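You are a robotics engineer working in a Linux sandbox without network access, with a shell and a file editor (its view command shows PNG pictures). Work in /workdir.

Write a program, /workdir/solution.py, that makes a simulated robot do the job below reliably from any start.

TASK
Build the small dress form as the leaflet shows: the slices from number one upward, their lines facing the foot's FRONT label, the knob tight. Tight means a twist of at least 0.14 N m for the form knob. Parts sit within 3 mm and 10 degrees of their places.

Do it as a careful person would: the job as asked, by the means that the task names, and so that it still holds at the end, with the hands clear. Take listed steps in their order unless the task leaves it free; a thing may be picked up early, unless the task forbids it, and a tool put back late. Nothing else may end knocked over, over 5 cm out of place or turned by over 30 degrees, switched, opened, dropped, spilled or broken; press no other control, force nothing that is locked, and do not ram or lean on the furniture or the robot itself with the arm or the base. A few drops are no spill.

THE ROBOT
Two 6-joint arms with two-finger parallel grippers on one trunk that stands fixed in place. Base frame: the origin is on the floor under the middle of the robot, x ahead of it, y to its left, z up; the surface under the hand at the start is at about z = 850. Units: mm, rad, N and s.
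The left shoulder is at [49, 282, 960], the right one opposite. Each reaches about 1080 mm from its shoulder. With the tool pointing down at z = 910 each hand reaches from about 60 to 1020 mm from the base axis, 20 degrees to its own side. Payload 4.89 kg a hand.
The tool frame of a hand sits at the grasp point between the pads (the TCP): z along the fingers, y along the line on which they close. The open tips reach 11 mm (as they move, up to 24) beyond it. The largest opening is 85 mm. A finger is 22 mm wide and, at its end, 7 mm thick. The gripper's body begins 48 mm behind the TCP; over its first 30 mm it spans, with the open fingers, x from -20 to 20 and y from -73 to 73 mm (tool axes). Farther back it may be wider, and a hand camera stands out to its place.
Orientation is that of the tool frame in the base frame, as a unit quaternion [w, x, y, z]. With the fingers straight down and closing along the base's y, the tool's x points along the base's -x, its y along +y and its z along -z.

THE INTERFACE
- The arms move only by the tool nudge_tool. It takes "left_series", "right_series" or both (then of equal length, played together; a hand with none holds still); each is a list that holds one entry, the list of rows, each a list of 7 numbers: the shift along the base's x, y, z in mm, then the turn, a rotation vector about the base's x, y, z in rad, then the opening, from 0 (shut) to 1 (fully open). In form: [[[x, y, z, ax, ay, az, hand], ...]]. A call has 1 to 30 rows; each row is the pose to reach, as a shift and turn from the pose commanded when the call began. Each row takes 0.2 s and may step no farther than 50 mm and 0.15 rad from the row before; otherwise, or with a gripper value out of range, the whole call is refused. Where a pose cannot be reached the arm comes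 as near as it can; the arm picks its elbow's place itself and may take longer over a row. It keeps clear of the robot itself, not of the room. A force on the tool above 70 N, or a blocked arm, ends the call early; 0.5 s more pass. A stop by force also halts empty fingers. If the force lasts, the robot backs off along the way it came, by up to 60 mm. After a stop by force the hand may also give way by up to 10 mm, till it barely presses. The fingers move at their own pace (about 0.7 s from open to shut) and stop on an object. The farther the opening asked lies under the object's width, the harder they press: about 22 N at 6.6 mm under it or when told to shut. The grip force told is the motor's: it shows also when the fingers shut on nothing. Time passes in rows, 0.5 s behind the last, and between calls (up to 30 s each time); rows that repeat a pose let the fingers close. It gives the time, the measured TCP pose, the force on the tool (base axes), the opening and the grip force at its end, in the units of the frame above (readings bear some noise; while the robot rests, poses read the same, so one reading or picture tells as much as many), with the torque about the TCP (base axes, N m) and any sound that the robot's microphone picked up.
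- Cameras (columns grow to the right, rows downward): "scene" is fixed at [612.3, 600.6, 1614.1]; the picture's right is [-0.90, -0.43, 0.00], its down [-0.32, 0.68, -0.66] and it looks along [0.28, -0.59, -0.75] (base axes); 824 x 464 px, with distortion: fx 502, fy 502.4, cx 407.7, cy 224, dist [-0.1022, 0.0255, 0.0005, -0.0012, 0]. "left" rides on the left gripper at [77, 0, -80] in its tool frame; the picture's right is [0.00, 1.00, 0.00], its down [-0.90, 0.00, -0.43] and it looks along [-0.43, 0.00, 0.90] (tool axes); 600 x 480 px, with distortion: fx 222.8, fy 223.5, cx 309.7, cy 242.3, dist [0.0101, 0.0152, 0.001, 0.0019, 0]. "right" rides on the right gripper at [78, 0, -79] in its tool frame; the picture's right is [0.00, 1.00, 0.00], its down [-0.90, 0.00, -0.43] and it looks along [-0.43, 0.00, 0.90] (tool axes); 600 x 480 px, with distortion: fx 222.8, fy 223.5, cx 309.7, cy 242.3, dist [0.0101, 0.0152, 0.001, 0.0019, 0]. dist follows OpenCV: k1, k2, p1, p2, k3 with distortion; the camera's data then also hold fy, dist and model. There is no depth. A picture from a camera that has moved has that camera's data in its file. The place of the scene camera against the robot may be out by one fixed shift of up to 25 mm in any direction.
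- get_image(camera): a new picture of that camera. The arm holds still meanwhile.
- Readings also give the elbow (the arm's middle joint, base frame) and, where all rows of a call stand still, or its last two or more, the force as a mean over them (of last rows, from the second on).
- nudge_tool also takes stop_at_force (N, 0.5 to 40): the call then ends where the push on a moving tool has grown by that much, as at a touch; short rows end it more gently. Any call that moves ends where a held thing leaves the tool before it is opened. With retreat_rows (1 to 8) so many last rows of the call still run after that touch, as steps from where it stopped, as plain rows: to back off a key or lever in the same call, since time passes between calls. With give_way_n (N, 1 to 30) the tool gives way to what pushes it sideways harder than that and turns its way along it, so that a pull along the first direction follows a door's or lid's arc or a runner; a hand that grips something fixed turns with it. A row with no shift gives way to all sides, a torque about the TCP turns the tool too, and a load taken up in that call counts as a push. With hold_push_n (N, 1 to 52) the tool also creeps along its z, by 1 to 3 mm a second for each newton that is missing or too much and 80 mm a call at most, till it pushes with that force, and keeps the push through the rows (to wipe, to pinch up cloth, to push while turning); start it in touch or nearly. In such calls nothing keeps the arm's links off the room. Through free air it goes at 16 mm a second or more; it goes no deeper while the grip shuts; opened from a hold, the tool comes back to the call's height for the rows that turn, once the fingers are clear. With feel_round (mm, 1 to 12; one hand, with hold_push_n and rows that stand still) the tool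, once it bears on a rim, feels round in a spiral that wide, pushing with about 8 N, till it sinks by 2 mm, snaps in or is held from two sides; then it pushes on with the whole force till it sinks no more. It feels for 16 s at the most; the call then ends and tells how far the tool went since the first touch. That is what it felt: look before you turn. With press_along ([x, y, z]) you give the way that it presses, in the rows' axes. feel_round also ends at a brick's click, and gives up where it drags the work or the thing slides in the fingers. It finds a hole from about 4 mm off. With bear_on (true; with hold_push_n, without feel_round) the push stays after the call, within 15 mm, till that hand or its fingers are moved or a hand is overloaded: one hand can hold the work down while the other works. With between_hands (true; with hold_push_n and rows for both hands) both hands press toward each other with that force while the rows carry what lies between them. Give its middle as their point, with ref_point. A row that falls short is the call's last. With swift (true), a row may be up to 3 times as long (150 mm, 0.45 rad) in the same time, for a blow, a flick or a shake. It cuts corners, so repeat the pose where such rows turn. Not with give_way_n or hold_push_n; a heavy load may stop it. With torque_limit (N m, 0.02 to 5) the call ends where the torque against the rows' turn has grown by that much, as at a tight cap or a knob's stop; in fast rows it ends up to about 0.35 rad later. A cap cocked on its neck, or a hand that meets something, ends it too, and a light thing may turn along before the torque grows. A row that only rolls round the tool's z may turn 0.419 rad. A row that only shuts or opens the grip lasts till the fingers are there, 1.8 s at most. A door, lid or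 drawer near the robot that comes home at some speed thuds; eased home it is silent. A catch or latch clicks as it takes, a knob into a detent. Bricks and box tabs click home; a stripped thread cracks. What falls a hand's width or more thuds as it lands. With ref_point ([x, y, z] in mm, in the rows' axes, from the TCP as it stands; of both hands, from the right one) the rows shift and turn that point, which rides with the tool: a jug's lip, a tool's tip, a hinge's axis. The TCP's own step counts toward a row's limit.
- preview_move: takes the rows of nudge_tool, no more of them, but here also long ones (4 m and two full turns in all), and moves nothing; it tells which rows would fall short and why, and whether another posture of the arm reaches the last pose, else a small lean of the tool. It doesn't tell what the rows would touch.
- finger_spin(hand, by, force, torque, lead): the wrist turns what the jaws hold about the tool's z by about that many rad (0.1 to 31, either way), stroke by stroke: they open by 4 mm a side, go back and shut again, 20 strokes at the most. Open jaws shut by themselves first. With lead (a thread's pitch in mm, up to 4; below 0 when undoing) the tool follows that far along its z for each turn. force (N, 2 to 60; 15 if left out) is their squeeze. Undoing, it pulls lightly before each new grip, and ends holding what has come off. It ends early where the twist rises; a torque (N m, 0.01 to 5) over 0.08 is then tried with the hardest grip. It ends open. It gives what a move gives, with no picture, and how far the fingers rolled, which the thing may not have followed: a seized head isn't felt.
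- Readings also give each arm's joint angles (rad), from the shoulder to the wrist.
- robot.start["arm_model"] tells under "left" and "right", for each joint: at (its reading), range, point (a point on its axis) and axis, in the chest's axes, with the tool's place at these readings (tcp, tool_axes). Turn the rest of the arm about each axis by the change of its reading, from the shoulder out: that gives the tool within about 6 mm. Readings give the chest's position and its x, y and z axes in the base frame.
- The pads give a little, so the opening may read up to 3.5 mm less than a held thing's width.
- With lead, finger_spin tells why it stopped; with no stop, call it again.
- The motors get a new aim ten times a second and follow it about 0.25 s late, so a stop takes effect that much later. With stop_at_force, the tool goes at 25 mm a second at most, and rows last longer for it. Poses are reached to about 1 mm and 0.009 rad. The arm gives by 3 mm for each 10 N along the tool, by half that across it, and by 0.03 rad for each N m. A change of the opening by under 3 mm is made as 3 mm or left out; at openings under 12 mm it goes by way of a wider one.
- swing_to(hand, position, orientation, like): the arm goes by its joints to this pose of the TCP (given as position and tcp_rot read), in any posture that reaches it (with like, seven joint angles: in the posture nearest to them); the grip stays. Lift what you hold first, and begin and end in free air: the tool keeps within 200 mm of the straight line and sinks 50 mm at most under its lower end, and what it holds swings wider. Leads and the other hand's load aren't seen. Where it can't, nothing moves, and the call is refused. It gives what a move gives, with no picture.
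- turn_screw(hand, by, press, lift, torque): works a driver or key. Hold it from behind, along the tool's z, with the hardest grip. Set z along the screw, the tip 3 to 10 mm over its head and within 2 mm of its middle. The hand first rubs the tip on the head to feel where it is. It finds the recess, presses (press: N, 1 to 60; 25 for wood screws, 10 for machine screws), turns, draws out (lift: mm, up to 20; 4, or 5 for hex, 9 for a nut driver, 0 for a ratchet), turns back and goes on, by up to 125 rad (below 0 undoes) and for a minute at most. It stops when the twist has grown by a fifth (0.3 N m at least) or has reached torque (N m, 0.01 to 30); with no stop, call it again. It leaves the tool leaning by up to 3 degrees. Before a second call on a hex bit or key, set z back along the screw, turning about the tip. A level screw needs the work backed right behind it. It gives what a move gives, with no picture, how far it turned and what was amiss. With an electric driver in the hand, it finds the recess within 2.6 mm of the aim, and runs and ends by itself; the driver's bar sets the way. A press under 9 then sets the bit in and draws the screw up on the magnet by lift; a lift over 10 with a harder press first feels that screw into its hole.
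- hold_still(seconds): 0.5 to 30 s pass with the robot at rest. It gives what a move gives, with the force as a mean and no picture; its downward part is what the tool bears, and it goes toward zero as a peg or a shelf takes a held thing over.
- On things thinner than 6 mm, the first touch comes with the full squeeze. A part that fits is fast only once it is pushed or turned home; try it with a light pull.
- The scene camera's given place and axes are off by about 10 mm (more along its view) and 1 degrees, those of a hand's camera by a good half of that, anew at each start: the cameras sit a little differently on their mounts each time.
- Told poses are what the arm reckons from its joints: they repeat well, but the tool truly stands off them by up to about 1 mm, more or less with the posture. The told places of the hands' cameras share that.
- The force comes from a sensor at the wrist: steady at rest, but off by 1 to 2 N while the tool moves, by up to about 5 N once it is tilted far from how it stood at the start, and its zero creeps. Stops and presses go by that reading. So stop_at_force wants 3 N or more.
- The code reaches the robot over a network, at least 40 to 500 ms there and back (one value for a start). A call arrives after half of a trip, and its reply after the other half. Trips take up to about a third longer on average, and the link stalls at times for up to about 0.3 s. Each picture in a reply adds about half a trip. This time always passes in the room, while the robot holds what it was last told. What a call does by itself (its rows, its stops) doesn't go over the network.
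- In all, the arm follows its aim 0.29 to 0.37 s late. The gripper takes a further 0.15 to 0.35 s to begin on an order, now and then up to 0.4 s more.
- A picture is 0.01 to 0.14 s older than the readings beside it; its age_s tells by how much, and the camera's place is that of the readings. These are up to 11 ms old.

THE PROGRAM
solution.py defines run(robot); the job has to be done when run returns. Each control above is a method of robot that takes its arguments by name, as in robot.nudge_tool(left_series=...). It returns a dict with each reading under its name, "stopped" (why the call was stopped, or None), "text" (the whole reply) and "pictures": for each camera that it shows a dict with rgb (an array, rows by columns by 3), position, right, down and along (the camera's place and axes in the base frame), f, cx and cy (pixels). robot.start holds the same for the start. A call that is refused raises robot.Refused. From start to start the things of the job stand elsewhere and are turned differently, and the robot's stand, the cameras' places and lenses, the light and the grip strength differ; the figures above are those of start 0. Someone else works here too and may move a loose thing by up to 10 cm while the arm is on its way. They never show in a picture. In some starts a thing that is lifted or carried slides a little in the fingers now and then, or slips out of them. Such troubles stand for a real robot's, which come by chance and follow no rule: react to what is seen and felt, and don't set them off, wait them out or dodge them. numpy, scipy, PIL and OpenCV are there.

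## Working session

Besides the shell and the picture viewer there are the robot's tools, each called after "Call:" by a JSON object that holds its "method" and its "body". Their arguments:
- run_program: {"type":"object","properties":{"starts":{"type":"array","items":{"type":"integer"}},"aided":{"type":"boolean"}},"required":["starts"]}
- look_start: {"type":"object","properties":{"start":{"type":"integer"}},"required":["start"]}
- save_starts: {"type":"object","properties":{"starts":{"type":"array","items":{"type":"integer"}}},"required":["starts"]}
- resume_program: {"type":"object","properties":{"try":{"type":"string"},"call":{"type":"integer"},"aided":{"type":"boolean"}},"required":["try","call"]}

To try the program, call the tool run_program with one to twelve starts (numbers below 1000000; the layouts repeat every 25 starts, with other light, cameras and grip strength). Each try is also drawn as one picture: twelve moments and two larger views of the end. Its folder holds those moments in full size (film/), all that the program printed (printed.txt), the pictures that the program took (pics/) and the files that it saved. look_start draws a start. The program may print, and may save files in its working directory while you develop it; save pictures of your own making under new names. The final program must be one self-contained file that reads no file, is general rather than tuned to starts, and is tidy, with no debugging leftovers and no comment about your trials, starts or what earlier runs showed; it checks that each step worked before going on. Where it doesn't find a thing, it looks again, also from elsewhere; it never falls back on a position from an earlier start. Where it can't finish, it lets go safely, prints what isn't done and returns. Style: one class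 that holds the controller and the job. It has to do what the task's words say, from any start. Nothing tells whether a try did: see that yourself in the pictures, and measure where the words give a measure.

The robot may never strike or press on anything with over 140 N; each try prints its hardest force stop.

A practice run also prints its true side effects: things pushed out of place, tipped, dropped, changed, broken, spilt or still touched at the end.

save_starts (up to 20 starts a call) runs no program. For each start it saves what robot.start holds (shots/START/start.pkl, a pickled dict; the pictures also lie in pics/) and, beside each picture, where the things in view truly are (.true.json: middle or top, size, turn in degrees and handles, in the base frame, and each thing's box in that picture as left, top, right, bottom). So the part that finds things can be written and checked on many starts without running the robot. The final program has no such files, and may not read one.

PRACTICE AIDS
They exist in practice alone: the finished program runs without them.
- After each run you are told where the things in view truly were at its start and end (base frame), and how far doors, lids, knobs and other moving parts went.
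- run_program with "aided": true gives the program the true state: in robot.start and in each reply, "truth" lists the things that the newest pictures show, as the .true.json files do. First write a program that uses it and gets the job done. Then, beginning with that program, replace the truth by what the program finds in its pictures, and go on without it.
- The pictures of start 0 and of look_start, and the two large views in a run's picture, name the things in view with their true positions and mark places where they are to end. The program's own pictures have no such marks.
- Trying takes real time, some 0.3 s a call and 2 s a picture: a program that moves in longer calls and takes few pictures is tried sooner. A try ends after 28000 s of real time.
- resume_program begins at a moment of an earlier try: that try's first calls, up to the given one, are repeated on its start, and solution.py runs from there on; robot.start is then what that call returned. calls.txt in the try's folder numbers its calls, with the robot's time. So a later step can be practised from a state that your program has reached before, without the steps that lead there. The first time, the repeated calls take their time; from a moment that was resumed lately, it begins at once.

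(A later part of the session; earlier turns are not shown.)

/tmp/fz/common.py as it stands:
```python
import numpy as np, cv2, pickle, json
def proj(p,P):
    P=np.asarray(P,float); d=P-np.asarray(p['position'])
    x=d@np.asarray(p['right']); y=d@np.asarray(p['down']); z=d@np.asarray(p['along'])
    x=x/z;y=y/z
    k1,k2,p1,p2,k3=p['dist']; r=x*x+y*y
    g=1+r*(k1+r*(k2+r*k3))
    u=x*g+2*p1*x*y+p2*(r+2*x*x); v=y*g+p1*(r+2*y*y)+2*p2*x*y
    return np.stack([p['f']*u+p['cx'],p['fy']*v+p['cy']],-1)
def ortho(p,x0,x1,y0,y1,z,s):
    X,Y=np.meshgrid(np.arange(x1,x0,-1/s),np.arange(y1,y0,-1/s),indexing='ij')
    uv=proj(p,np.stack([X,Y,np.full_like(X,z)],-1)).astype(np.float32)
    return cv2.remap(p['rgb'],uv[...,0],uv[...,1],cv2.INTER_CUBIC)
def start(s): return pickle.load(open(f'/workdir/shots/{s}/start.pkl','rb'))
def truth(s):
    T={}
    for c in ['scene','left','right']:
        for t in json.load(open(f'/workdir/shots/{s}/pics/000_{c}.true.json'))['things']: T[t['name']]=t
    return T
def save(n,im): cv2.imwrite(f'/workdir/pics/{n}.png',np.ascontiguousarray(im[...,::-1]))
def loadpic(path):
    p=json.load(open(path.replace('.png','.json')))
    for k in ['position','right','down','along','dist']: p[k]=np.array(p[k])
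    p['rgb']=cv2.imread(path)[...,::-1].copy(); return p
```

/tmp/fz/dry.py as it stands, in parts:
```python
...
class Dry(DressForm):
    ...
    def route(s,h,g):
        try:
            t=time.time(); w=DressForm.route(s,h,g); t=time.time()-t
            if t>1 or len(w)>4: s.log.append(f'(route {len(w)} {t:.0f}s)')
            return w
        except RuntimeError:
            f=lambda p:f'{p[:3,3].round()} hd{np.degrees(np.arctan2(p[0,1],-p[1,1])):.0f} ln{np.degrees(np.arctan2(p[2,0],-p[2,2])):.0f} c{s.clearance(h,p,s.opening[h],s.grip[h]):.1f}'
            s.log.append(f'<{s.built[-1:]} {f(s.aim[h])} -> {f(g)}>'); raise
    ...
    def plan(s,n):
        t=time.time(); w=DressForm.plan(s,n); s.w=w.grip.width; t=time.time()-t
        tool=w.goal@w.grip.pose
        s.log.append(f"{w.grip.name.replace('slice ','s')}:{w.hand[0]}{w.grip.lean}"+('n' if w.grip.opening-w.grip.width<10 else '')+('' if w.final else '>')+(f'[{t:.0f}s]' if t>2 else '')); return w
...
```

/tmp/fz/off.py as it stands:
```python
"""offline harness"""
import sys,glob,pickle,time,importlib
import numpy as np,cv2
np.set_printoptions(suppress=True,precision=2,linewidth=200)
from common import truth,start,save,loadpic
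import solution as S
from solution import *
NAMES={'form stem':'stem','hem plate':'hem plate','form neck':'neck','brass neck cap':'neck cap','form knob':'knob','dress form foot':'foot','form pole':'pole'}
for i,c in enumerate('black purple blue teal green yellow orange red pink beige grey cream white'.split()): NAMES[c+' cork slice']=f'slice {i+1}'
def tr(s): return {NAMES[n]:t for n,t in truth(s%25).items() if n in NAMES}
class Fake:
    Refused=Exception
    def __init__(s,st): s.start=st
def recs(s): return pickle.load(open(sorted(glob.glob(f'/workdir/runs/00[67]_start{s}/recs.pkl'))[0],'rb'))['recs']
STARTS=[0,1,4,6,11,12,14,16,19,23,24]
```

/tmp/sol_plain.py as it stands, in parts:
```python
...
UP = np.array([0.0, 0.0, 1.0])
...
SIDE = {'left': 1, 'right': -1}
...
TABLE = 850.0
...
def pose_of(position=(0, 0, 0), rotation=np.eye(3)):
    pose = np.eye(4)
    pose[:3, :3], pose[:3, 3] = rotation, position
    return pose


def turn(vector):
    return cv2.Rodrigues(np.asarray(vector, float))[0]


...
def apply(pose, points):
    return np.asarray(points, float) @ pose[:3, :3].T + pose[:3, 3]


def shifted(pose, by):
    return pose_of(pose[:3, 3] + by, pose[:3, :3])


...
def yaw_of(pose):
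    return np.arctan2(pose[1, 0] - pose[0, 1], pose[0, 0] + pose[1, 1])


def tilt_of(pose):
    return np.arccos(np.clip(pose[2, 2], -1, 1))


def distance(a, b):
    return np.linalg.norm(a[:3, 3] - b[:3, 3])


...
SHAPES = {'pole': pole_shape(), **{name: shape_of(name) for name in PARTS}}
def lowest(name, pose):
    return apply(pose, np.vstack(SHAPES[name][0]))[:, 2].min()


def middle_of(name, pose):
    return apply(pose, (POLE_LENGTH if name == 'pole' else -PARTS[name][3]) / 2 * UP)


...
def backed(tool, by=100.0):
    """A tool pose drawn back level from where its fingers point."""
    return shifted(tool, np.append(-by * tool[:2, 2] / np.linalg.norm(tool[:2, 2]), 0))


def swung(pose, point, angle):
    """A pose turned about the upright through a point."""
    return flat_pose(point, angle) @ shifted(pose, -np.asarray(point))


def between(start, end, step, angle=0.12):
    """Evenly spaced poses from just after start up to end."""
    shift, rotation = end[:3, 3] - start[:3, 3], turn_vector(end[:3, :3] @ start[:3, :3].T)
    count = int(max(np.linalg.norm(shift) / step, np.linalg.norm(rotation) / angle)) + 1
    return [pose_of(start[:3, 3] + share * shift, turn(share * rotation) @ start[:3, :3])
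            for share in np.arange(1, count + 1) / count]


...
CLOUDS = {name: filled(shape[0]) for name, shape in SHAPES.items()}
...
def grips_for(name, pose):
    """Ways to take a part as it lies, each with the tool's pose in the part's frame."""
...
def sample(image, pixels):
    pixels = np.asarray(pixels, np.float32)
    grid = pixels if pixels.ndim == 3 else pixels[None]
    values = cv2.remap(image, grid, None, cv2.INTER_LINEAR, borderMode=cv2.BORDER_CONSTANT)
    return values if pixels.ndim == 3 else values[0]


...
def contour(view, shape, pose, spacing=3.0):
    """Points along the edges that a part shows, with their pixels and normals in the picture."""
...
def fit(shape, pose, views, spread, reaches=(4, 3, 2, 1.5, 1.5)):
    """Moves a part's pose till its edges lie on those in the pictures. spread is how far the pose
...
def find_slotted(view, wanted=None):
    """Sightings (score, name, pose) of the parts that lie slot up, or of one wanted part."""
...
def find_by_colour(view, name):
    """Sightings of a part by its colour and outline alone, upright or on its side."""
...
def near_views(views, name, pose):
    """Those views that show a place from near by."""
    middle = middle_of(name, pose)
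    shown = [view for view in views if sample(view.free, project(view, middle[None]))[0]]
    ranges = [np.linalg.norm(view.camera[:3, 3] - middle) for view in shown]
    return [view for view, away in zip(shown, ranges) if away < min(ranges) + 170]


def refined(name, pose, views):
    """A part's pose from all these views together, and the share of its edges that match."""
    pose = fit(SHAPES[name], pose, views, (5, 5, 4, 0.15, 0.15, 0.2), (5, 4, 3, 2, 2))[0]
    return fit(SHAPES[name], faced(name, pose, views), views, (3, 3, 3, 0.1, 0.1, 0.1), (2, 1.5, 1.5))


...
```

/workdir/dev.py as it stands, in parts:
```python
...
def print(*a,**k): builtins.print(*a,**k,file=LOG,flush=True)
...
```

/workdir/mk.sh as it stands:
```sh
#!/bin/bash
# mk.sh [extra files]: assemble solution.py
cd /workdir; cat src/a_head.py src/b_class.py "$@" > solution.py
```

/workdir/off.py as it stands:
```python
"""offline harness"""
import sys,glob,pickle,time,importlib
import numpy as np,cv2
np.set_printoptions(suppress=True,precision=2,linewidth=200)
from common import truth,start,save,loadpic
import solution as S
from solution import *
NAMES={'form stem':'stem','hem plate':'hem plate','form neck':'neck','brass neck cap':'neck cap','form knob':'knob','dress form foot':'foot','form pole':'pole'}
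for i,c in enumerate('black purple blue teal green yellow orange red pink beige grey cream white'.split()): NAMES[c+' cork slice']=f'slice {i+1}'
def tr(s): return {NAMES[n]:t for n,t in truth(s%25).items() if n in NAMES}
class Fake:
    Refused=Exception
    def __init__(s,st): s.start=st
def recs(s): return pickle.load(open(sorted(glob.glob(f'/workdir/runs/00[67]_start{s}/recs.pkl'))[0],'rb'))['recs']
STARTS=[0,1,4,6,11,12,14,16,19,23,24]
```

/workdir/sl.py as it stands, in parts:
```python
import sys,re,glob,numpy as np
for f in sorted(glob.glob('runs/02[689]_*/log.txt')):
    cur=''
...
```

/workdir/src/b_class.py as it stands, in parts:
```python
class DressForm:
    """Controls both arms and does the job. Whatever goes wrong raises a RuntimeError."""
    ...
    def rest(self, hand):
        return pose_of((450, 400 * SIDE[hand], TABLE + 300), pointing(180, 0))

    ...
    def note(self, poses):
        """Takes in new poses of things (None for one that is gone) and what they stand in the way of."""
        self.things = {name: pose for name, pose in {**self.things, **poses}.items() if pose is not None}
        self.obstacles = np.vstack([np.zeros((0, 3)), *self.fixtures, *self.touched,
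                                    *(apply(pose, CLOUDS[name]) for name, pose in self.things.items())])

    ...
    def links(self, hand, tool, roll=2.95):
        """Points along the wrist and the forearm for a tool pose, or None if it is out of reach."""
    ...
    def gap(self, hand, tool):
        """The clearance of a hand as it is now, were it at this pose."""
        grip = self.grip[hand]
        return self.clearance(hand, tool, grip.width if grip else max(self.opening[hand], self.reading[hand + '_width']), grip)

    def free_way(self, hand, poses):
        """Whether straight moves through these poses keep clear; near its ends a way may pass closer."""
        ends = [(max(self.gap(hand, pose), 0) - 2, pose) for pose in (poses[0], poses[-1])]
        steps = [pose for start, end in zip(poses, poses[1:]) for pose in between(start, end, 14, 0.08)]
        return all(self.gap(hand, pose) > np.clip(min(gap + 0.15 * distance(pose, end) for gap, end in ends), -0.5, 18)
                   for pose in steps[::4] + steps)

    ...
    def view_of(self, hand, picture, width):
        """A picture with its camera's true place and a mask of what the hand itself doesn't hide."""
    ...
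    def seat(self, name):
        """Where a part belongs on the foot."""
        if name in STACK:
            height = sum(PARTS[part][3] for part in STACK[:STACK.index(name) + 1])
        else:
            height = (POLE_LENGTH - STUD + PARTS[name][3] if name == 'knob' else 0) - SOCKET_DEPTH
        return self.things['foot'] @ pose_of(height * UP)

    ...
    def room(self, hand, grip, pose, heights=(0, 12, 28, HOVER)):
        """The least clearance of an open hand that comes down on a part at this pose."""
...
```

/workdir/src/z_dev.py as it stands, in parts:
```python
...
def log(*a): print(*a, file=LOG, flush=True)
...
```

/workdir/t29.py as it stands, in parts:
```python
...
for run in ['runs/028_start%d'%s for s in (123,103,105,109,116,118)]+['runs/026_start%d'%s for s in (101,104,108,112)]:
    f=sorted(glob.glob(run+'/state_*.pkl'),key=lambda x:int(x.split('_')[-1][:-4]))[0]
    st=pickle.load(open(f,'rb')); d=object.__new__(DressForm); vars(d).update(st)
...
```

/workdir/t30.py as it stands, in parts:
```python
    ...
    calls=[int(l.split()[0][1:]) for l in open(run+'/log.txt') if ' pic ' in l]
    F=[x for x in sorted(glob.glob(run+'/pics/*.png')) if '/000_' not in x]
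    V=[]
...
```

View /workdir/pics/a.png

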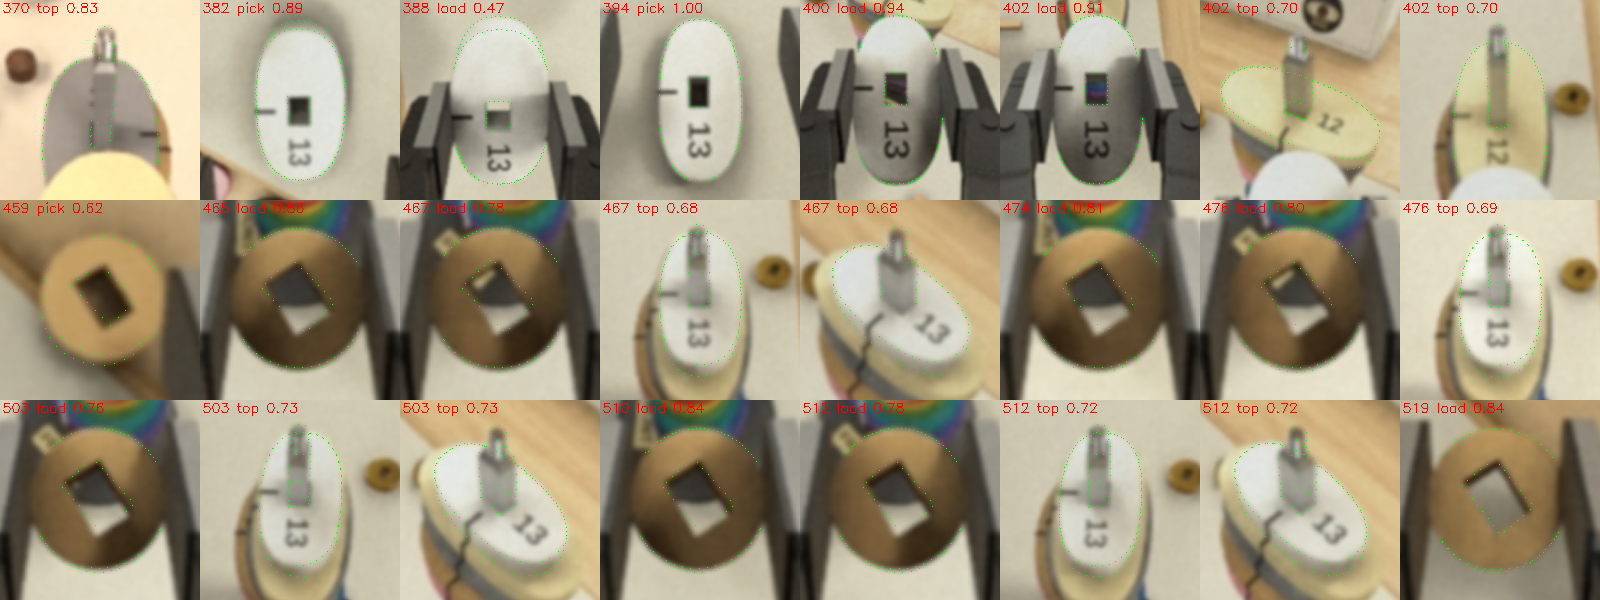

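```bash
cd /workdir && ./mk.sh && cat > lib.py <<'E'
from off import *
def load(run,call=None):
    run='runs/'+run; fs=sorted(glob.glob(run+'/state_*.pkl'),key=lambda x:int(x.split('_')[-1][:-4]))
    f=fs[0] if call is None else f'{run}/state_{call}.pkl'
    d=object.__new__(DressForm); vars(d).update(pickle.load(open(f,'rb'))); d.note({})
    calls=[int(l.split()[0][1:]) for l in open(run+'/log.txt') if ' pic ' in l]
    F=[x for x in sorted(glob.glob(run+'/pics/*.png')) if '/000_' not in x]
    def views(a,b,w=85): return [d.view_of('left' if 'left' in x else 'right',loadpic(x),w) for c,x in zip(calls,F) if a<=c<=b]
    return d,views
def crop(shape,pose,v,label='',size=160):
    px=contour(v,shape,pose)[1]; ok=sample(v.free,px)>0; q=px[ok] if ok.any() else px
    c=(q.min(0)+q.max(0))/2; z=min(6,size/(np.ptp(q,axis=0).max()+14))
    M=np.array([[z,0,size/2-z*c[0]],[0,z,size/2-z*c[1]]])
    im=cv2.warpAffine(v.image,M,(size,size),flags=cv2.INTER_CUBIC).clip(0,255).astype(np.uint8)
    for p in contour(v,shape,pose,1.5)[1]:
        x,y=np.clip((M@[*p,1]).round().astype(int),0,size-2); im[y:y+2,x:x+2]=(0,255,0)
    cv2.putText(im,label,(2,12),0,0.4,(255,0,0),1); return im
def sheet(ims,cols=8,name='a'):
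    ims=ims+[0*ims[0]]*(-len(ims)%cols); save(name,np.vstack([np.hstack(ims[i:i+cols]) for i in range(0,len(ims),cols)]))
def show(n,p): return f'{middle_of(n,p)} yaw {np.degrees(yaw_of(p)):.0f} tilt {np.degrees(tilt_of(p)):.0f} dir {np.degrees(np.arctan2(p[1,2],p[0,2])):.0f} low {lowest(n,p):.1f}'
E
cat > t31.py <<'E'
from lib import *
d,views=load('029_start126'); V=views(0,45); P=d.things['neck']; N=near_views(V,'neck',P); print(len(N),show('neck',P),d.board[:3,3],np.degrees(yaw_of(d.board)))
print(fit(SHAPES['neck'],P,N,(0.1,0.1,0.1,.001,.001,.001),(1.5,))[1])
res=[]
for t in (0.1,0.2,0.3,0.4,0.5,0.6):
    R=turn((0,t,0))@turn(yaw_of(P)*UP); Q=pose_of(middle_of('neck',P)+8.15*R[:,2],R); Q=shifted(Q,(TABLE-lowest('neck',Q))*UP)
    Q,s=fit(SHAPES['neck'],Q,N,(4,4,0.05,.005,.005,.2),(4,3,2,1.5,1.5)); print(t,round(s,2),show('neck',Q)); res.append((s,Q))
    Q2,s=refined('neck',Q,N); print('    free',round(s,2),show('neck',Q2))
Q=max(res,key=lambda r:r[0])[1]
sheet([crop(SHAPES['neck'],p,v,size=200) for p in (P,Q) for v in N[:7]],len(N[:7]))
E
OMP_NUM_THREADS=1 python3 t31.py
```

```text
7 [ 958.64 -211.15  858.83] yaw 95 tilt 42 dir 2 low 843.9 [821. -81. 859.] 0.0
0.53180134
0.1 0.32 [ 957.85 -212.22  859.43] yaw 80 tilt 6 dir -16 low 850.0
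    free 0.42 [ 955.6  -212.84  861.45] yaw 86 tilt 20 dir -30 low 849.3
0.2 0.37 [ 957.02 -212.7   860.62] yaw 84 tilt 12 dir -12 low 850.0
    free 0.41 [ 955.61 -212.98  861.78] yaw 91 tilt 20 dir -24 low 849.6
0.3 0.38 [ 956.66 -212.9   861.7 ] yaw 93 tilt 17 dir -2 low 850.0
    free 0.39 [ 955.47 -213.2   862.24] yaw 100 tilt 21 dir -21 low 849.9
0.4 0.45 [ 960.42 -211.11  862.67] yaw 102 tilt 23 dir 7 low 850.0
    free 0.5 [ 959.44 -211.28  861.  ] yaw 99 tilt 33 dir 5 low 847.0
0.5 0.46 [ 958.65 -212.38  863.51] yaw 104 tilt 29 dir 9 low 850.0
    free 0.51 [ 958.9  -211.7   861.57] yaw 110 tilt 33 dir 5 low 847.5
0.6 0.48 [ 956.98 -213.03  864.2 ] yaw 100 tilt 34 dir 4 low 850.0
    free 0.5 [ 958.74 -211.82  861.8 ] yaw 110 tilt 33 dir 5 low 847.7
```

View /workdir/pics/a.png

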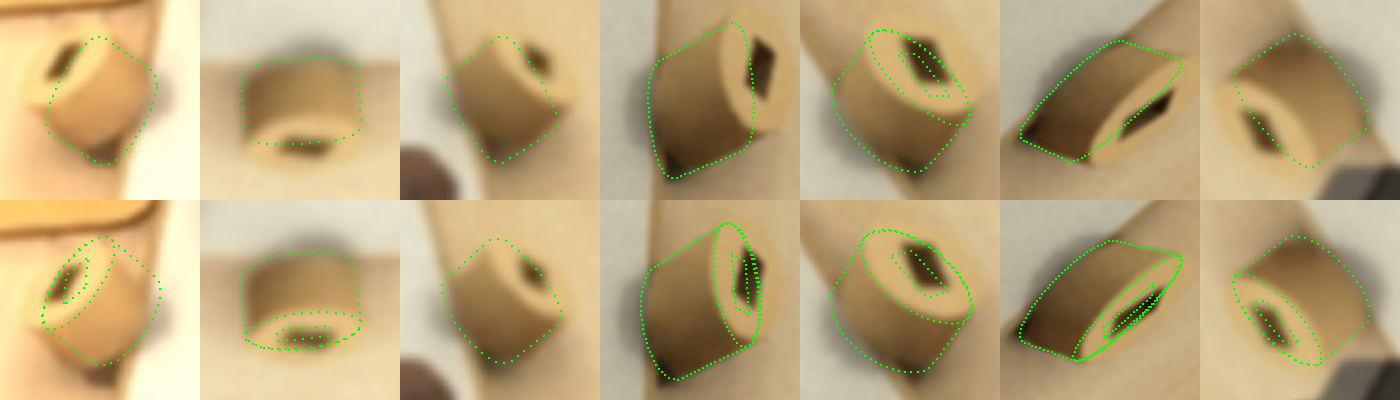

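```bash
cd /workdir && cat > t31.py <<'E'
from lib import *
d,views=load('029_start126'); V=views(0,45); P=d.things['neck']; N=near_views(V,'neck',P)
res=[]
for t in (0.25,0.35,0.45,0.55):
  for x in (957,960,963):
    R=turn((0,t,0))@turn(np.radians(82)*UP); Q=pose_of(np.array([x,-211.5,864])+8.15*R[:,2],R); Q=shifted(Q,(TABLE-lowest('neck',Q))*UP)
    Q2,s=fit(SHAPES['neck'],Q,N,(3,3,3,.1,.1,.1),(3,2,1.5,1.5)); print(t,x,round(s,2),show('neck',Q2)); res.append((s,Q2))
Q=max(res,key=lambda r:r[0])[1]
R=turn((0,0.35,0))@turn(np.radians(82)*UP); T=pose_of(np.array([959.5,-211.5,864])+8.15*R[:,2],R)
sheet([crop(SHAPES['neck'],p,v,size=200) for p in (T,Q) for v in N[:7]],len(N[:7]))
for v in V:
    for sc,n,p in find_slotted(v,'neck')+find_by_colour(v,'neck'):
        if distance(p,Q)<30: print(round(sc,2),show(n,p))
E
OMP_NUM_THREADS=1 python3 t31.py
```

```text
0.25 957 0.41 [ 955.73 -212.92  861.78] yaw 85 tilt 18 dir -18 low 849.9
0.25 960 0.47 [ 959.6  -211.32  861.33] yaw 83 tilt 31 dir 5 low 847.4
0.25 963 0.58 [ 960.28 -211.6   863.7 ] yaw 77 tilt 24 dir 1 low 850.9
0.35 957 0.4 [ 955.85 -213.02  862.  ] yaw 85 tilt 19 dir -13 low 849.9
0.35 960 0.58 [ 960.16 -211.69  863.8 ] yaw 78 tilt 24 dir 1 low 850.9
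0.35 963 0.58 [ 960.24 -211.62  863.72] yaw 77 tilt 24 dir 1 low 850.9
0.45 957 0.5 [ 958.18 -212.26  862.81] yaw 85 tilt 33 dir 4 low 848.8
0.45 960 0.58 [ 960.17 -211.63  863.77] yaw 77 tilt 24 dir 1 low 850.9
0.45 963 0.58 [ 960.22 -211.61  863.72] yaw 78 tilt 24 dir 1 low 850.8
0.55 957 0.5 [ 957.41 -212.86  863.73] yaw 83 tilt 33 dir 4 low 849.6
0.55 960 0.57 [ 960.18 -211.63  863.76] yaw 77 tilt 24 dir 1 low 850.9
0.55 963 0.4 [ 959.7  -211.82  863.41] yaw 83 tilt 36 dir 6 low 849.0
0.48 [ 949.73 -210.8   860.46] yaw 146 tilt 0 dir -25 low 852.3
0.7 [ 959.66 -210.81  861.27] yaw 81 tilt 29 dir 12 low 847.7
0.58 [ 961.26 -210.99  862.49] yaw 97 tilt 22 dir -9 low 850.0
0.54 [ 960.58 -210.86  861.66] yaw 90 tilt 26 dir 12 low 848.5
0.46 [ 953.48 -208.43  866.3 ] yaw -9 tilt 90 dir -99 low 852.0
0.5 [ 960.81 -211.38  862.44] yaw 85 tilt 23 dir 1 low 849.7
```

View /workdir/pics/a.png

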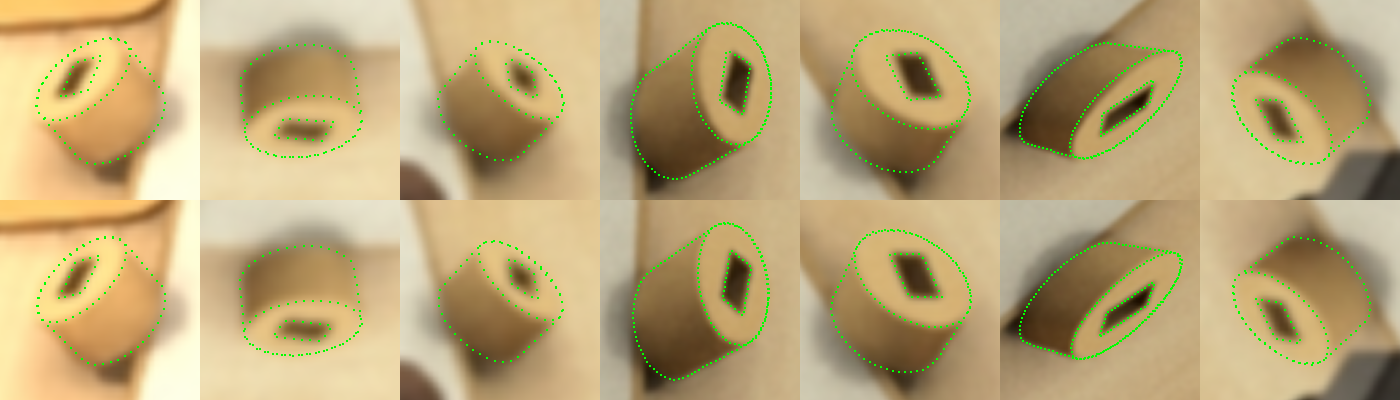

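```bash
cd /workdir && cat > t32.py <<'E'
from lib import *
d,views=load('029_start143',92); d.reading={'right_width':49.6,'left_width':85}
w=d.plan('hem plate'); h=w.hand; P=d.things['hem plate']; d.aim[h]=shifted(P@w.grip.pose,55*UP); d.grip[h]=w.grip; d.note({'hem plate':None}); d.aim['left']=d.rest('left')
f=lambda p:f'{p[:3,3].round()} hd{np.degrees(np.arctan2(p[0,1],-p[1,1]))+180:.0f} z{p[:3,2]} x{p[:3,0]}'
hover=d.hover('hem plate',w.goal); front=backed(hover@w.grip.pose)
asides=[swung(front,hover[:3,3],SIDE[h]*a) for a in (1.1,-1.1,.8,-.8)]
goal=next(t for t in asides if d.gap(h,t)>10 and d.free_way(h,[t,front]))
print(f(d.aim[h]),'->',f(goal)); r=d.route(h,goal)
for p in r: print(f(p))
for p in between(d.aim[h],r[0],40): print(f(p),'\n',d.links(h,p)[:6].round().tolist())
print(d.shoulder)
E
OMP_NUM_THREADS=1 python3 t32.py | cut -c1-220; grep -n "#15[0-9] \|#2[01][0-9] " runs/029_start143/log.txt | grep sight_top | cut -c1-120; python3 -c "
import pickle;s=pickle.load(open('shots/0/start.pkl','rb'));print(s['arm_model']['right'])"
```

```text
[729. -88. 937.] hd157 z[ 0.75 -0.33 -0.57] x[ 0.53 -0.23  0.82] -> [ 759. -130. 1162.] hd208 z[ 0.73  0.38 -0.57] x[0.51 0.27 0.82]
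[ 708. -473. 1063.] hd63 z[ 0.2  -0.64 -0.74] x[-0.63 -0.67  0.4 ]
[ 684. -379. 1216.] hd260 z[ 0.25  0.72 -0.65] x[-0.02  0.68  0.73]
[ 759. -130. 1162.] hd208 z[ 0.73  0.38 -0.57] x[0.51 0.27 0.82]
[ 727. -116.  946.] hd151 z[ 0.73 -0.37 -0.57] x[ 0.47 -0.32  0.82] 
 [[587.0, -44.0, 1056.0], [535.0, -18.0, 1095.0], [482.0, -59.0, 1019.0], [539.0, -173.0, 1019.0], [475.0, -205.0, 1090.0], [412.0, -236.0, 1160.0]]
[ 726. -143.  955.] hd145 z[ 0.71 -0.42 -0.57] x[ 0.41 -0.4   0.82] 
 [[590.0, -63.0, 1064.0], [540.0, -33.0, 1104.0], [484.0, -74.0, 1029.0], [538.0, -189.0, 1029.0], [473.0, -220.0, 1099.0], [408.0, -250.0, 1169.0]]
[ 724. -171.  964.] hd139 z[ 0.68 -0.46 -0.57] x[ 0.34 -0.48  0.81] 
 [[594.0, -82.0, 1073.0], [546.0, -49.0, 1113.0], [487.0, -90.0, 1041.0], [537.0, -206.0, 1041.0], [471.0, -235.0, 1110.0], [405.0, -264.0, 1179.0]]
[ 723. -198.  973.] hd133 z[ 0.65 -0.5  -0.57] x[ 0.27 -0.55  0.79] 
 [[599.0, -101.0, 1083.0], [553.0, -66.0, 1123.0], [491.0, -106.0, 1053.0], [538.0, -224.0, 1053.0], [469.0, -251.0, 1121.0], [401.0, -278.0, 1189.0]]
[ 721. -226.  982.] hd127 z[ 0.61 -0.54 -0.58] x[ 0.19 -0.61  0.77] 
 [[604.0, -122.0, 1093.0], [561.0, -84.0, 1134.0], [496.0, -123.0, 1066.0], [538.0, -242.0, 1066.0], [468.0, -267.0, 1132.0], [397.0, -292.0, 1199.0]]
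[ 720. -253.  991.] hd121 z[ 0.57 -0.57 -0.59] x[ 0.1  -0.66  0.74] 
 [[610.0, -143.0, 1104.0], [570.0, -103.0, 1146.0], [501.0, -140.0, 1080.0], [539.0, -261.0, 1080.0], [466.0, -284.0, 1145.0], [393.0, -307.0, 1209.0]]
[ 718. -281. 1000.] hd114 z[ 0.53 -0.6  -0.6 ] x[ 0.01 -0.7   0.71] 
 [[617.0, -165.0, 1116.0], [580.0, -123.0, 1158.0], [507.0, -158.0, 1095.0], [541.0, -281.0, 1095.0], [465.0, -301.0, 1157.0], [390.0, -322.0, 1220.0]]
[ 717. -308. 1009.] hd107 z[ 0.48 -0.62 -0.62] x[-0.08 -0.73  0.68] 
 [[624.0, -188.0, 1127.0], [590.0, -145.0, 1171.0], [514.0, -177.0, 1111.0], [543.0, -301.0, 1111.0], [465.0, -319.0, 1171.0], [386.0, -337.0, 1230.0]]
[ 715. -335. 1018.] hd101 z[ 0.44 -0.64 -0.63] x[-0.18 -0.75  0.64] 
 [[632.0, -213.0, 1140.0], [601.0, -168.0, 1184.0], [522.0, -197.0, 1127.0], [545.0, -322.0, 1127.0], [464.0, -337.0, 1184.0], [383.0, -352.0, 1240.0]]
[ 714. -363. 1027.] hd93 z[ 0.39 -0.65 -0.65] x[-0.27 -0.76  0.59] 
 [[639.0, -238.0, 1152.0], [612.0, -192.0, 1198.0], [530.0, -218.0, 1144.0], [547.0, -344.0, 1144.0], [464.0, -356.0, 1197.0], [380.0, -368.0, 1251.0]]
[ 712. -390. 1036.] hd86 z[ 0.34 -0.66 -0.67] x[-0.37 -0.75  0.55] 
 [[647.0, -264.0, 1165.0], [623.0, -218.0, 1212.0], [538.0, -240.0, 1161.0], [550.0, -366.0, 1161.0], [464.0, -375.0, 1211.0], [377.0, -383.0, 1261.0]]
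[ 711. -418. 1045.] hd78 z[ 0.29 -0.66 -0.69] x[-0.46 -0.73  0.5 ] 
 [[655.0, -292.0, 1179.0], [634.0, -246.0, 1227.0], [546.0, -263.0, 1178.0], [552.0, -390.0, 1178.0], [464.0, -394.0, 1224.0], [375.0, -398.0, 1270.0]]
[ 710. -445. 1054.] hd71 z[ 0.25 -0.65 -0.72] x[-0.55 -0.71  0.45] 
 [[662.0, -320.0, 1192.0], [645.0, -275.0, 1242.0], [555.0, -288.0, 1195.0], [555.0, -415.0, 1195.0], [464.0, -414.0, 1238.0], [374.0, -414.0, 1280.0]]
[ 708. -473. 1063.] hd63 z[ 0.2  -0.64 -0.74] x[-0.63 -0.67  0.4 ] 
 [[669.0, -350.0, 1206.0], [655.0, -305.0, 1258.0], [564.0, -313.0, 1212.0], [557.0, -440.0, 1212.0], [465.0, -435.0, 1251.0], [373.0, -430.0, 1289.0]]
{'left': array([ 60.1, 419.9, 960.1]), 'right': array([  60.1, -420.1,  960.1])}
225:  #157 391s go<travel<sight_top r [ 680.  -145.4  967.6] F [1.1 0.8 2. ] T [0.14, 0.32, -0.15] w 49.6 right hand out
308:  #213 534s go<travel<sight_top r [ 634.9 -371.1 1187.3] F [0.  0.3 2.4] T [0.14, 0.15, -0.06] w 49.6 
309:  #214 540s go<travel<sight_top r [ 629.4 -369.  1126.6] F [ 0.7 -0.2 -1.1] T [0.08, 0.02, 0.03] w 49.6 
310:  #215 544s go<travel<sight_top r [ 758.9 -128.7 1162.4] F [ 0.8  0.1 -0.7] T [0.05, 0.0, 0.06] w 49.6 
313:  #217 547s go<travel<sight_top r [ 856.6 -188.3 1162. ] F [-0.6 -0.  -1.4] T [0.12, -0.03, -0.03] w 49.6 
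{'at': [0.08412, 0.23579, 0.0, 1.40691, 1.6434, 1.57097, 0.08412], 'range': [[-2.96706, 2.96706], [-1.65806, 1.95477], [0.0, 0.0], [0.03491, 2.86234], [-1.15192, 4.76475], [-2.96706, 2.96706], [-3.05433, 3.05433]], 'point': [[60.0, -420.0, 0.0], [48.4, -282.5, 0.0], [48.4, -282.5, 0.0], [158.3, -404.7, 413.2], [547.9, -371.8, 385.1], [537.3, -245.3, 385.1], [637.0, -236.9, 285.1]], 'axis': [[0.0, 0.0, 1.0], [-0.0841, 0.9965, 0.0], [0.0, 0.0, 0.0], [-0.0841, 0.9965, 0.0], [0.0841, -0.9965, 0.0], [-0.9965, -0.0841, -0.0007], [0.0007, 0.0, -1.0]], 'slides': [False, False, False, False, False, False, False], 'tcp': [637.1, -236.9, 143.1], 'tool_axes': [[-1.0, -0.0001, -0.0007], [-0.0001, 1.0, 0.0], [0.0007, 0.0, -1.0]]}
```

```bash
cd /workdir && cat > fz2.py <<'E'
import sys
import fuzz
from fuzz import *
from collections import Counter
_plan=DressForm.plan
def plan(s,n):
    try: return _plan(s,n)
    except RuntimeError:
        pose=s.things[n]; print(n,(pose-s.board)[:3,3].round(1),np.degrees(yaw_of(pose)).round(),'abs',pose[:3,3].round())
        gaps={o:cdist(apply(pose,CLOUDS[n]),apply(p,CLOUDS[o])).min() for o,p in s.things.items() if o not in ('foot','pole',*s.built)}
        for o in sorted(gaps,key=gaps.get):
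            if gaps[o]>40: break
            P=s.things[o]; R=[]
            for h,g in product(SIDE,grips_for(o,P)):
                t=P@g.pose; R.append((round(s.room(h,g,P),1) if s.links(h,t,2.8) is not None else -9,h,g.lean,int(np.degrees(np.arctan2(t[0,1],-t[1,1]))+180),round(g.opening)))
            R.sort(reverse=True); print('   ',o,round(gaps[o]),(P-s.board)[:2,3].round(),sum(r[0]>1.5 for r in R),[(float(r[0]),*r[1:]) for r in R[:3]])
        raise
DressForm.plan=plan
for r in Pool(2).imap(case,[int(a) for a in sys.argv[1:]]): print(r[:150],flush=True)
E
OMP_NUM_THREADS=1 timeout 550 python3 fz2.py 85 88 148 159 162 195 204 232 241 257 274 291 346 355 2>&1 | cut -c1-200
```

```text
85 L10 neck cap [237. -28.] 20s FAIL the neck cap lies where no hand can take it @case add fetch plan plan plan
88 L13 neck cap [146. -42.] 10s REACH left [ 856.  -29. 1164.] [ 0.   -0.74 -0.67] worker case add thread REACH left [ 859.  -19. 1164.] [ 0.   -0.74 
148 L23 neck cap [109.  37.] 15s FAIL the neck cap lies where no hand can take it @case add fetch plan plan plan
159 L9 neck cap [143.  69.] 19s FAIL the neck cap lies where no hand can take it @case add fetch plan plan plan
162 L12 neck cap [229. 109.] 22s FAIL the neck cap lies where no hand can take it @case add fetch plan plan plan
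195 L20 slice 1 [ -32. -285.] 10s FAIL the slice 1 lies where no hand can take it @case add fetch plan plan plan
204 L4 neck cap [146. 104.] 17s FAIL the neck cap lies where no hand can take it @case add fetch plan plan plan
232 L7 neck [142. -83.] 14s FAIL the neck lies where no hand can take it @case add fetch plan plan plan
241 L16 slice 1 [ -34. -241.] 24s FAIL the slice 1 could not be taken @case add fetch
257 L7 neck cap [226.  13.] 13s FAIL the neck cap lies where no hand can take it @case add fetch plan plan plan
274 L24 stem [142.  12.] 2s FAIL the stem lies where no hand can take it @case add fetch plan plan plan
291 L16 slice 1 [ -32. -268.] 9s FAIL the slice 1 lies where no hand can take it @case add fetch plan plan plan
346 L21 slice 11 [ -55. -240.] 5s FAIL the slice 1 lies where no hand can take it @case add fetch plan plan plan
neck cap [145.5 -42.5  -1. ] -66.0 abs [966. -72. 858.]
    neck cap 0 [146. -42.] 0 [(-6.6, 'right', 25, 249, 49), (-6.6, 'right', 25, 234, 49), (-6.6, 'right', -25, 69, 49)]
neck cap [109.1  37.   10. ] 65.0 abs [ 879. -142.  869.]
    neck cap 0 [109.  37.] 0 [(0.0, 'right', 60, 274, 49), (0.0, 'right', 60, 259, 49), (0.0, 'right', 60, 139, 49)]
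neck cap [228.9 108.6  -0.9] 156.0 abs [1049.   29.  858.]
    neck cap 0 [229. 109.] 0 [(-9.0, 'right', 60, 350, 49), (-9.0, 'right', 60, 335, 49), (-9.0, 'right', 60, 320, 49)]
neck cap [145.8 103.9  -1.1] 114.0 abs [916.  74. 858.]
    neck cap 0 [146. 104.] 0 [(1.0, 'left', -25, 338, 49), (0.9, 'left', -35, 338, 49), (0.9, 'left', -42, 338, 49)]
neck cap [226.3  12.7  -1. ] -52.0 abs [996.  33. 858.]
    neck cap 0 [226.  13.] 0 [(-1.3, 'left', -42, 323, 49), (-3.5, 'left', 40, 143, 49), (-8.4, 'left', 60, 128, 49)]
stem [142.4  12.1  11. ] 66.0 abs [912.  33. 870.]
    stem 0 [142.  12.] 0 [(0.5, 'right', 25, 260, 43), (0.5, 'right', 25, 245, 43), (0.5, 'right', -25, 80, 43)]
slice 1 [ -31.5 -267.9   12.4] -90.0 abs [ 738. -198.  871.]
    slice 1 0 [ -32. -268.] 0 [(0.0, 'right', 60, 270, 70), (0.0, 'right', 60, 270, 70), (0.0, 'right', 60, 270, 70)]
    slice 11 6 [ -88. -258.] 0 [(0.0, 'right', 60, 270, 66), (0.0, 'right', 60, 270, 66), (0.0, 'right', 60, 270, 66)]
    slice 7 40 [ -82. -353.] 426 [(9.1, 'right', 25, 232, 81), (9.1, 'right', -25, 51, 81), (8.8, 'right', 25, 51, 81)]
slice 1 [   1.  -258.    12.4] -90.0 abs [ 771. -238.  871.]
    slice 1 0 [   1. -258.] 0 [(0.0, 'right', 60, 270, 70), (0.0, 'right', 60, 270, 70), (0.0, 'right', 60, 270, 70)]
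    slice 11 6 [ -55. -240.] 0 [(0.0, 'right', 60, 270, 66), (0.0, 'right', 60, 270, 66), (0.0, 'right', 60, 270, 66)]
    slice 3 32 [   2. -374.] 190 [(3.9, 'right', 55, 90, 62), (3.9, 'right', 48, 270, 62), (3.9, 'right', 48, 270, 62)]
neck cap [237.4 -28.4  -1. ] 71.0 abs [1007.  -58.  858.]
    neck cap 0 [237. -28.] 0 [(-9.0, 'right', 60, 356, 49), (-9.0, 'right', 60, 341, 49), (-9.0, 'right', 60, 326, 49)]
neck cap [142.7  68.6  -1. ] 99.0 abs [963.  89. 858.]
    neck cap 0 [143.  69.] 0 [(-2.6, 'left', -42, 338, 49), (-6.6, 'left', 25, 143, 49), (-6.6, 'left', 25, 128, 49)]
slice 1 [ -32.  -285.    12.4] -90.0 abs [ 738. -314.  871.]
    slice 1 0 [ -32. -285.] 0 [(0.0, 'right', 60, 270, 70), (0.0, 'right', 60, 270, 70), (0.0, 'right', 60, 270, 70)]
    slice 11 7 [ -88. -259.] 0 [(0.0, 'right', 60, 270, 66), (0.0, 'right', 60, 270, 66), (0.0, 'right', 60, 270, 66)]
neck [142.2 -83.1   7. ] -145.0 abs [912. -63. 866.]
    neck 0 [142. -83.] 0 [(0.3, 'right', 25, 274, 45), (0.3, 'right', 25, 259, 45), (0.3, 'right', 25, 244, 45)]
slice 1 [ -28.5 -268.2   12.4] -90.0 abs [ 791. -248.  871.]
    slice 1 0 [ -29. -268.] 0 [(0.0, 'right', 60, 270, 70), (0.0, 'right', 60, 270, 70), (0.0, 'right', 60, 270, 70)]
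    slice 11 9 [ -88. -258.] 0 [(0.0, 'right', 60, 270, 66), (0.0, 'right', 60, 270, 66), (0.0, 'right', 60, 270, 66)]
355 L5 slice 1 [ -29. -268.] 11s FAIL the slice 1 lies where no hand can take it @case add fetch plan plan plan
```

```bash
cd /workdir && cat > t33.py <<'E'
from lib import *
import re
vec=lambda t:np.array([float(x) for x in t.split()])
ims=[]
for s in (127,131,133,134,136,139,143,146,147,148):
    run=f'029_start{s}'; L=open(f'runs/{run}/log.txt').read().split('\n')
    k=max(int(x.split('_')[-1][:-4]) for x in glob.glob(f'runs/{run}/state_*.pkl')); d,views=load(run,k)
    i=next(k for k,l in enumerate(L) if l.startswith('== hold_form')); out=[]; out2=[]
    for a,l in zip(L[i:],L[i+1:]):
        m=re.match(r'\s+load (\S+) \[(.*?)\] moved \[(.*?)\]',l)
        if m:
            c=int(a.split()[0][1:]); V=views(c,c,26); g=pose_of(vec(m[2])-vec(m[3]))
            out.append(f"{fit(SHAPES['knob'],g,V,(.2,.2,.2,.004,.004,.02))[1]:.2f}>{m[1]}({np.linalg.norm(vec(m[3])):.1f})")
        if 'fit screw_down' in l:
            c=int(a.split()[0][1:]); V=views(c,c,42); seat=d.seat('knob')
            R=[fit(SHAPES['knob'],shifted(seat,z*UP),V,(1,1,1.5,.004,.004,.01),(3,2,1.5,1.5)) for z in (0,2.5,5,7.5,10)]
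            out2.append(' '.join(f'{r[1]:.2f}@{r[0][2,3]-seat[2,3]:.1f}' for r in R))
    print(s,' '.join(out),'|',' / '.join(out2))
E
OMP_NUM_THREADS=1 python3 t33.py
```

```text
127 0.77>0.69(0.2) 0.87>0.9(0.1) | 0.63@-0.7 0.38@2.1 0.25@4.9 0.37@7.4 0.34@10.1
131 0.39>0.69(1.6) 0.78>0.72(0.0) 0.66>0.66(0.0) 0.75>0.75(0.0) | 0.90@-0.5 0.45@1.2 0.31@4.7 0.29@6.8 0.39@10.4
133 0.50>0.97(2.6) 0.63>0.66(0.1) | 0.42@0.1 0.32@2.0 0.72@4.9 0.71@5.1 0.22@10.7 / 0.39@0.2 0.45@1.9 0.68@4.7 0.72@4.9 0.25@9.5
134 0.83>0.86(0.2) 0.78>0.86(1.6) | 0.81@-0.4 0.50@1.9 0.37@4.8 0.46@6.5 0.21@10.1
136 0.88>0.88(0.1) 0.60>0.79(2.8) 0.75>1.0(1.8) 0.58>0.75(1.9) 0.75>1.0(2.0) 0.58>0.75(3.0) | 0.81@-0.8 0.59@0.1 0.31@5.0 0.30@7.2 0.31@10.3
139 0.82>0.82(0.1) 0.59>0.82(3.0) | 0.71@-0.2 0.44@1.6 0.28@4.7 0.26@7.1 0.26@10.4
143 0.79>0.92(0.9) 0.92>0.92(0.0) | 0.75@-0.8 0.40@2.6 0.22@4.4 0.18@8.1 0.36@10.6
146 0.89>0.97(0.5) 0.85>0.86(0.1) | 0.81@-0.2 0.63@0.4 0.42@3.5 0.30@7.3 0.32@10.8
147 0.85>0.85(0.1) 0.72>0.9(3.0) | 0.82@-0.2 0.30@2.6 0.38@5.2 0.39@7.7 0.38@10.3
148 0.66>0.79(0.9) 0.89>0.9(0.1) | 0.88@-0.0 0.77@0.2 0.46@6.4 0.49@6.6 0.40@10.8
```

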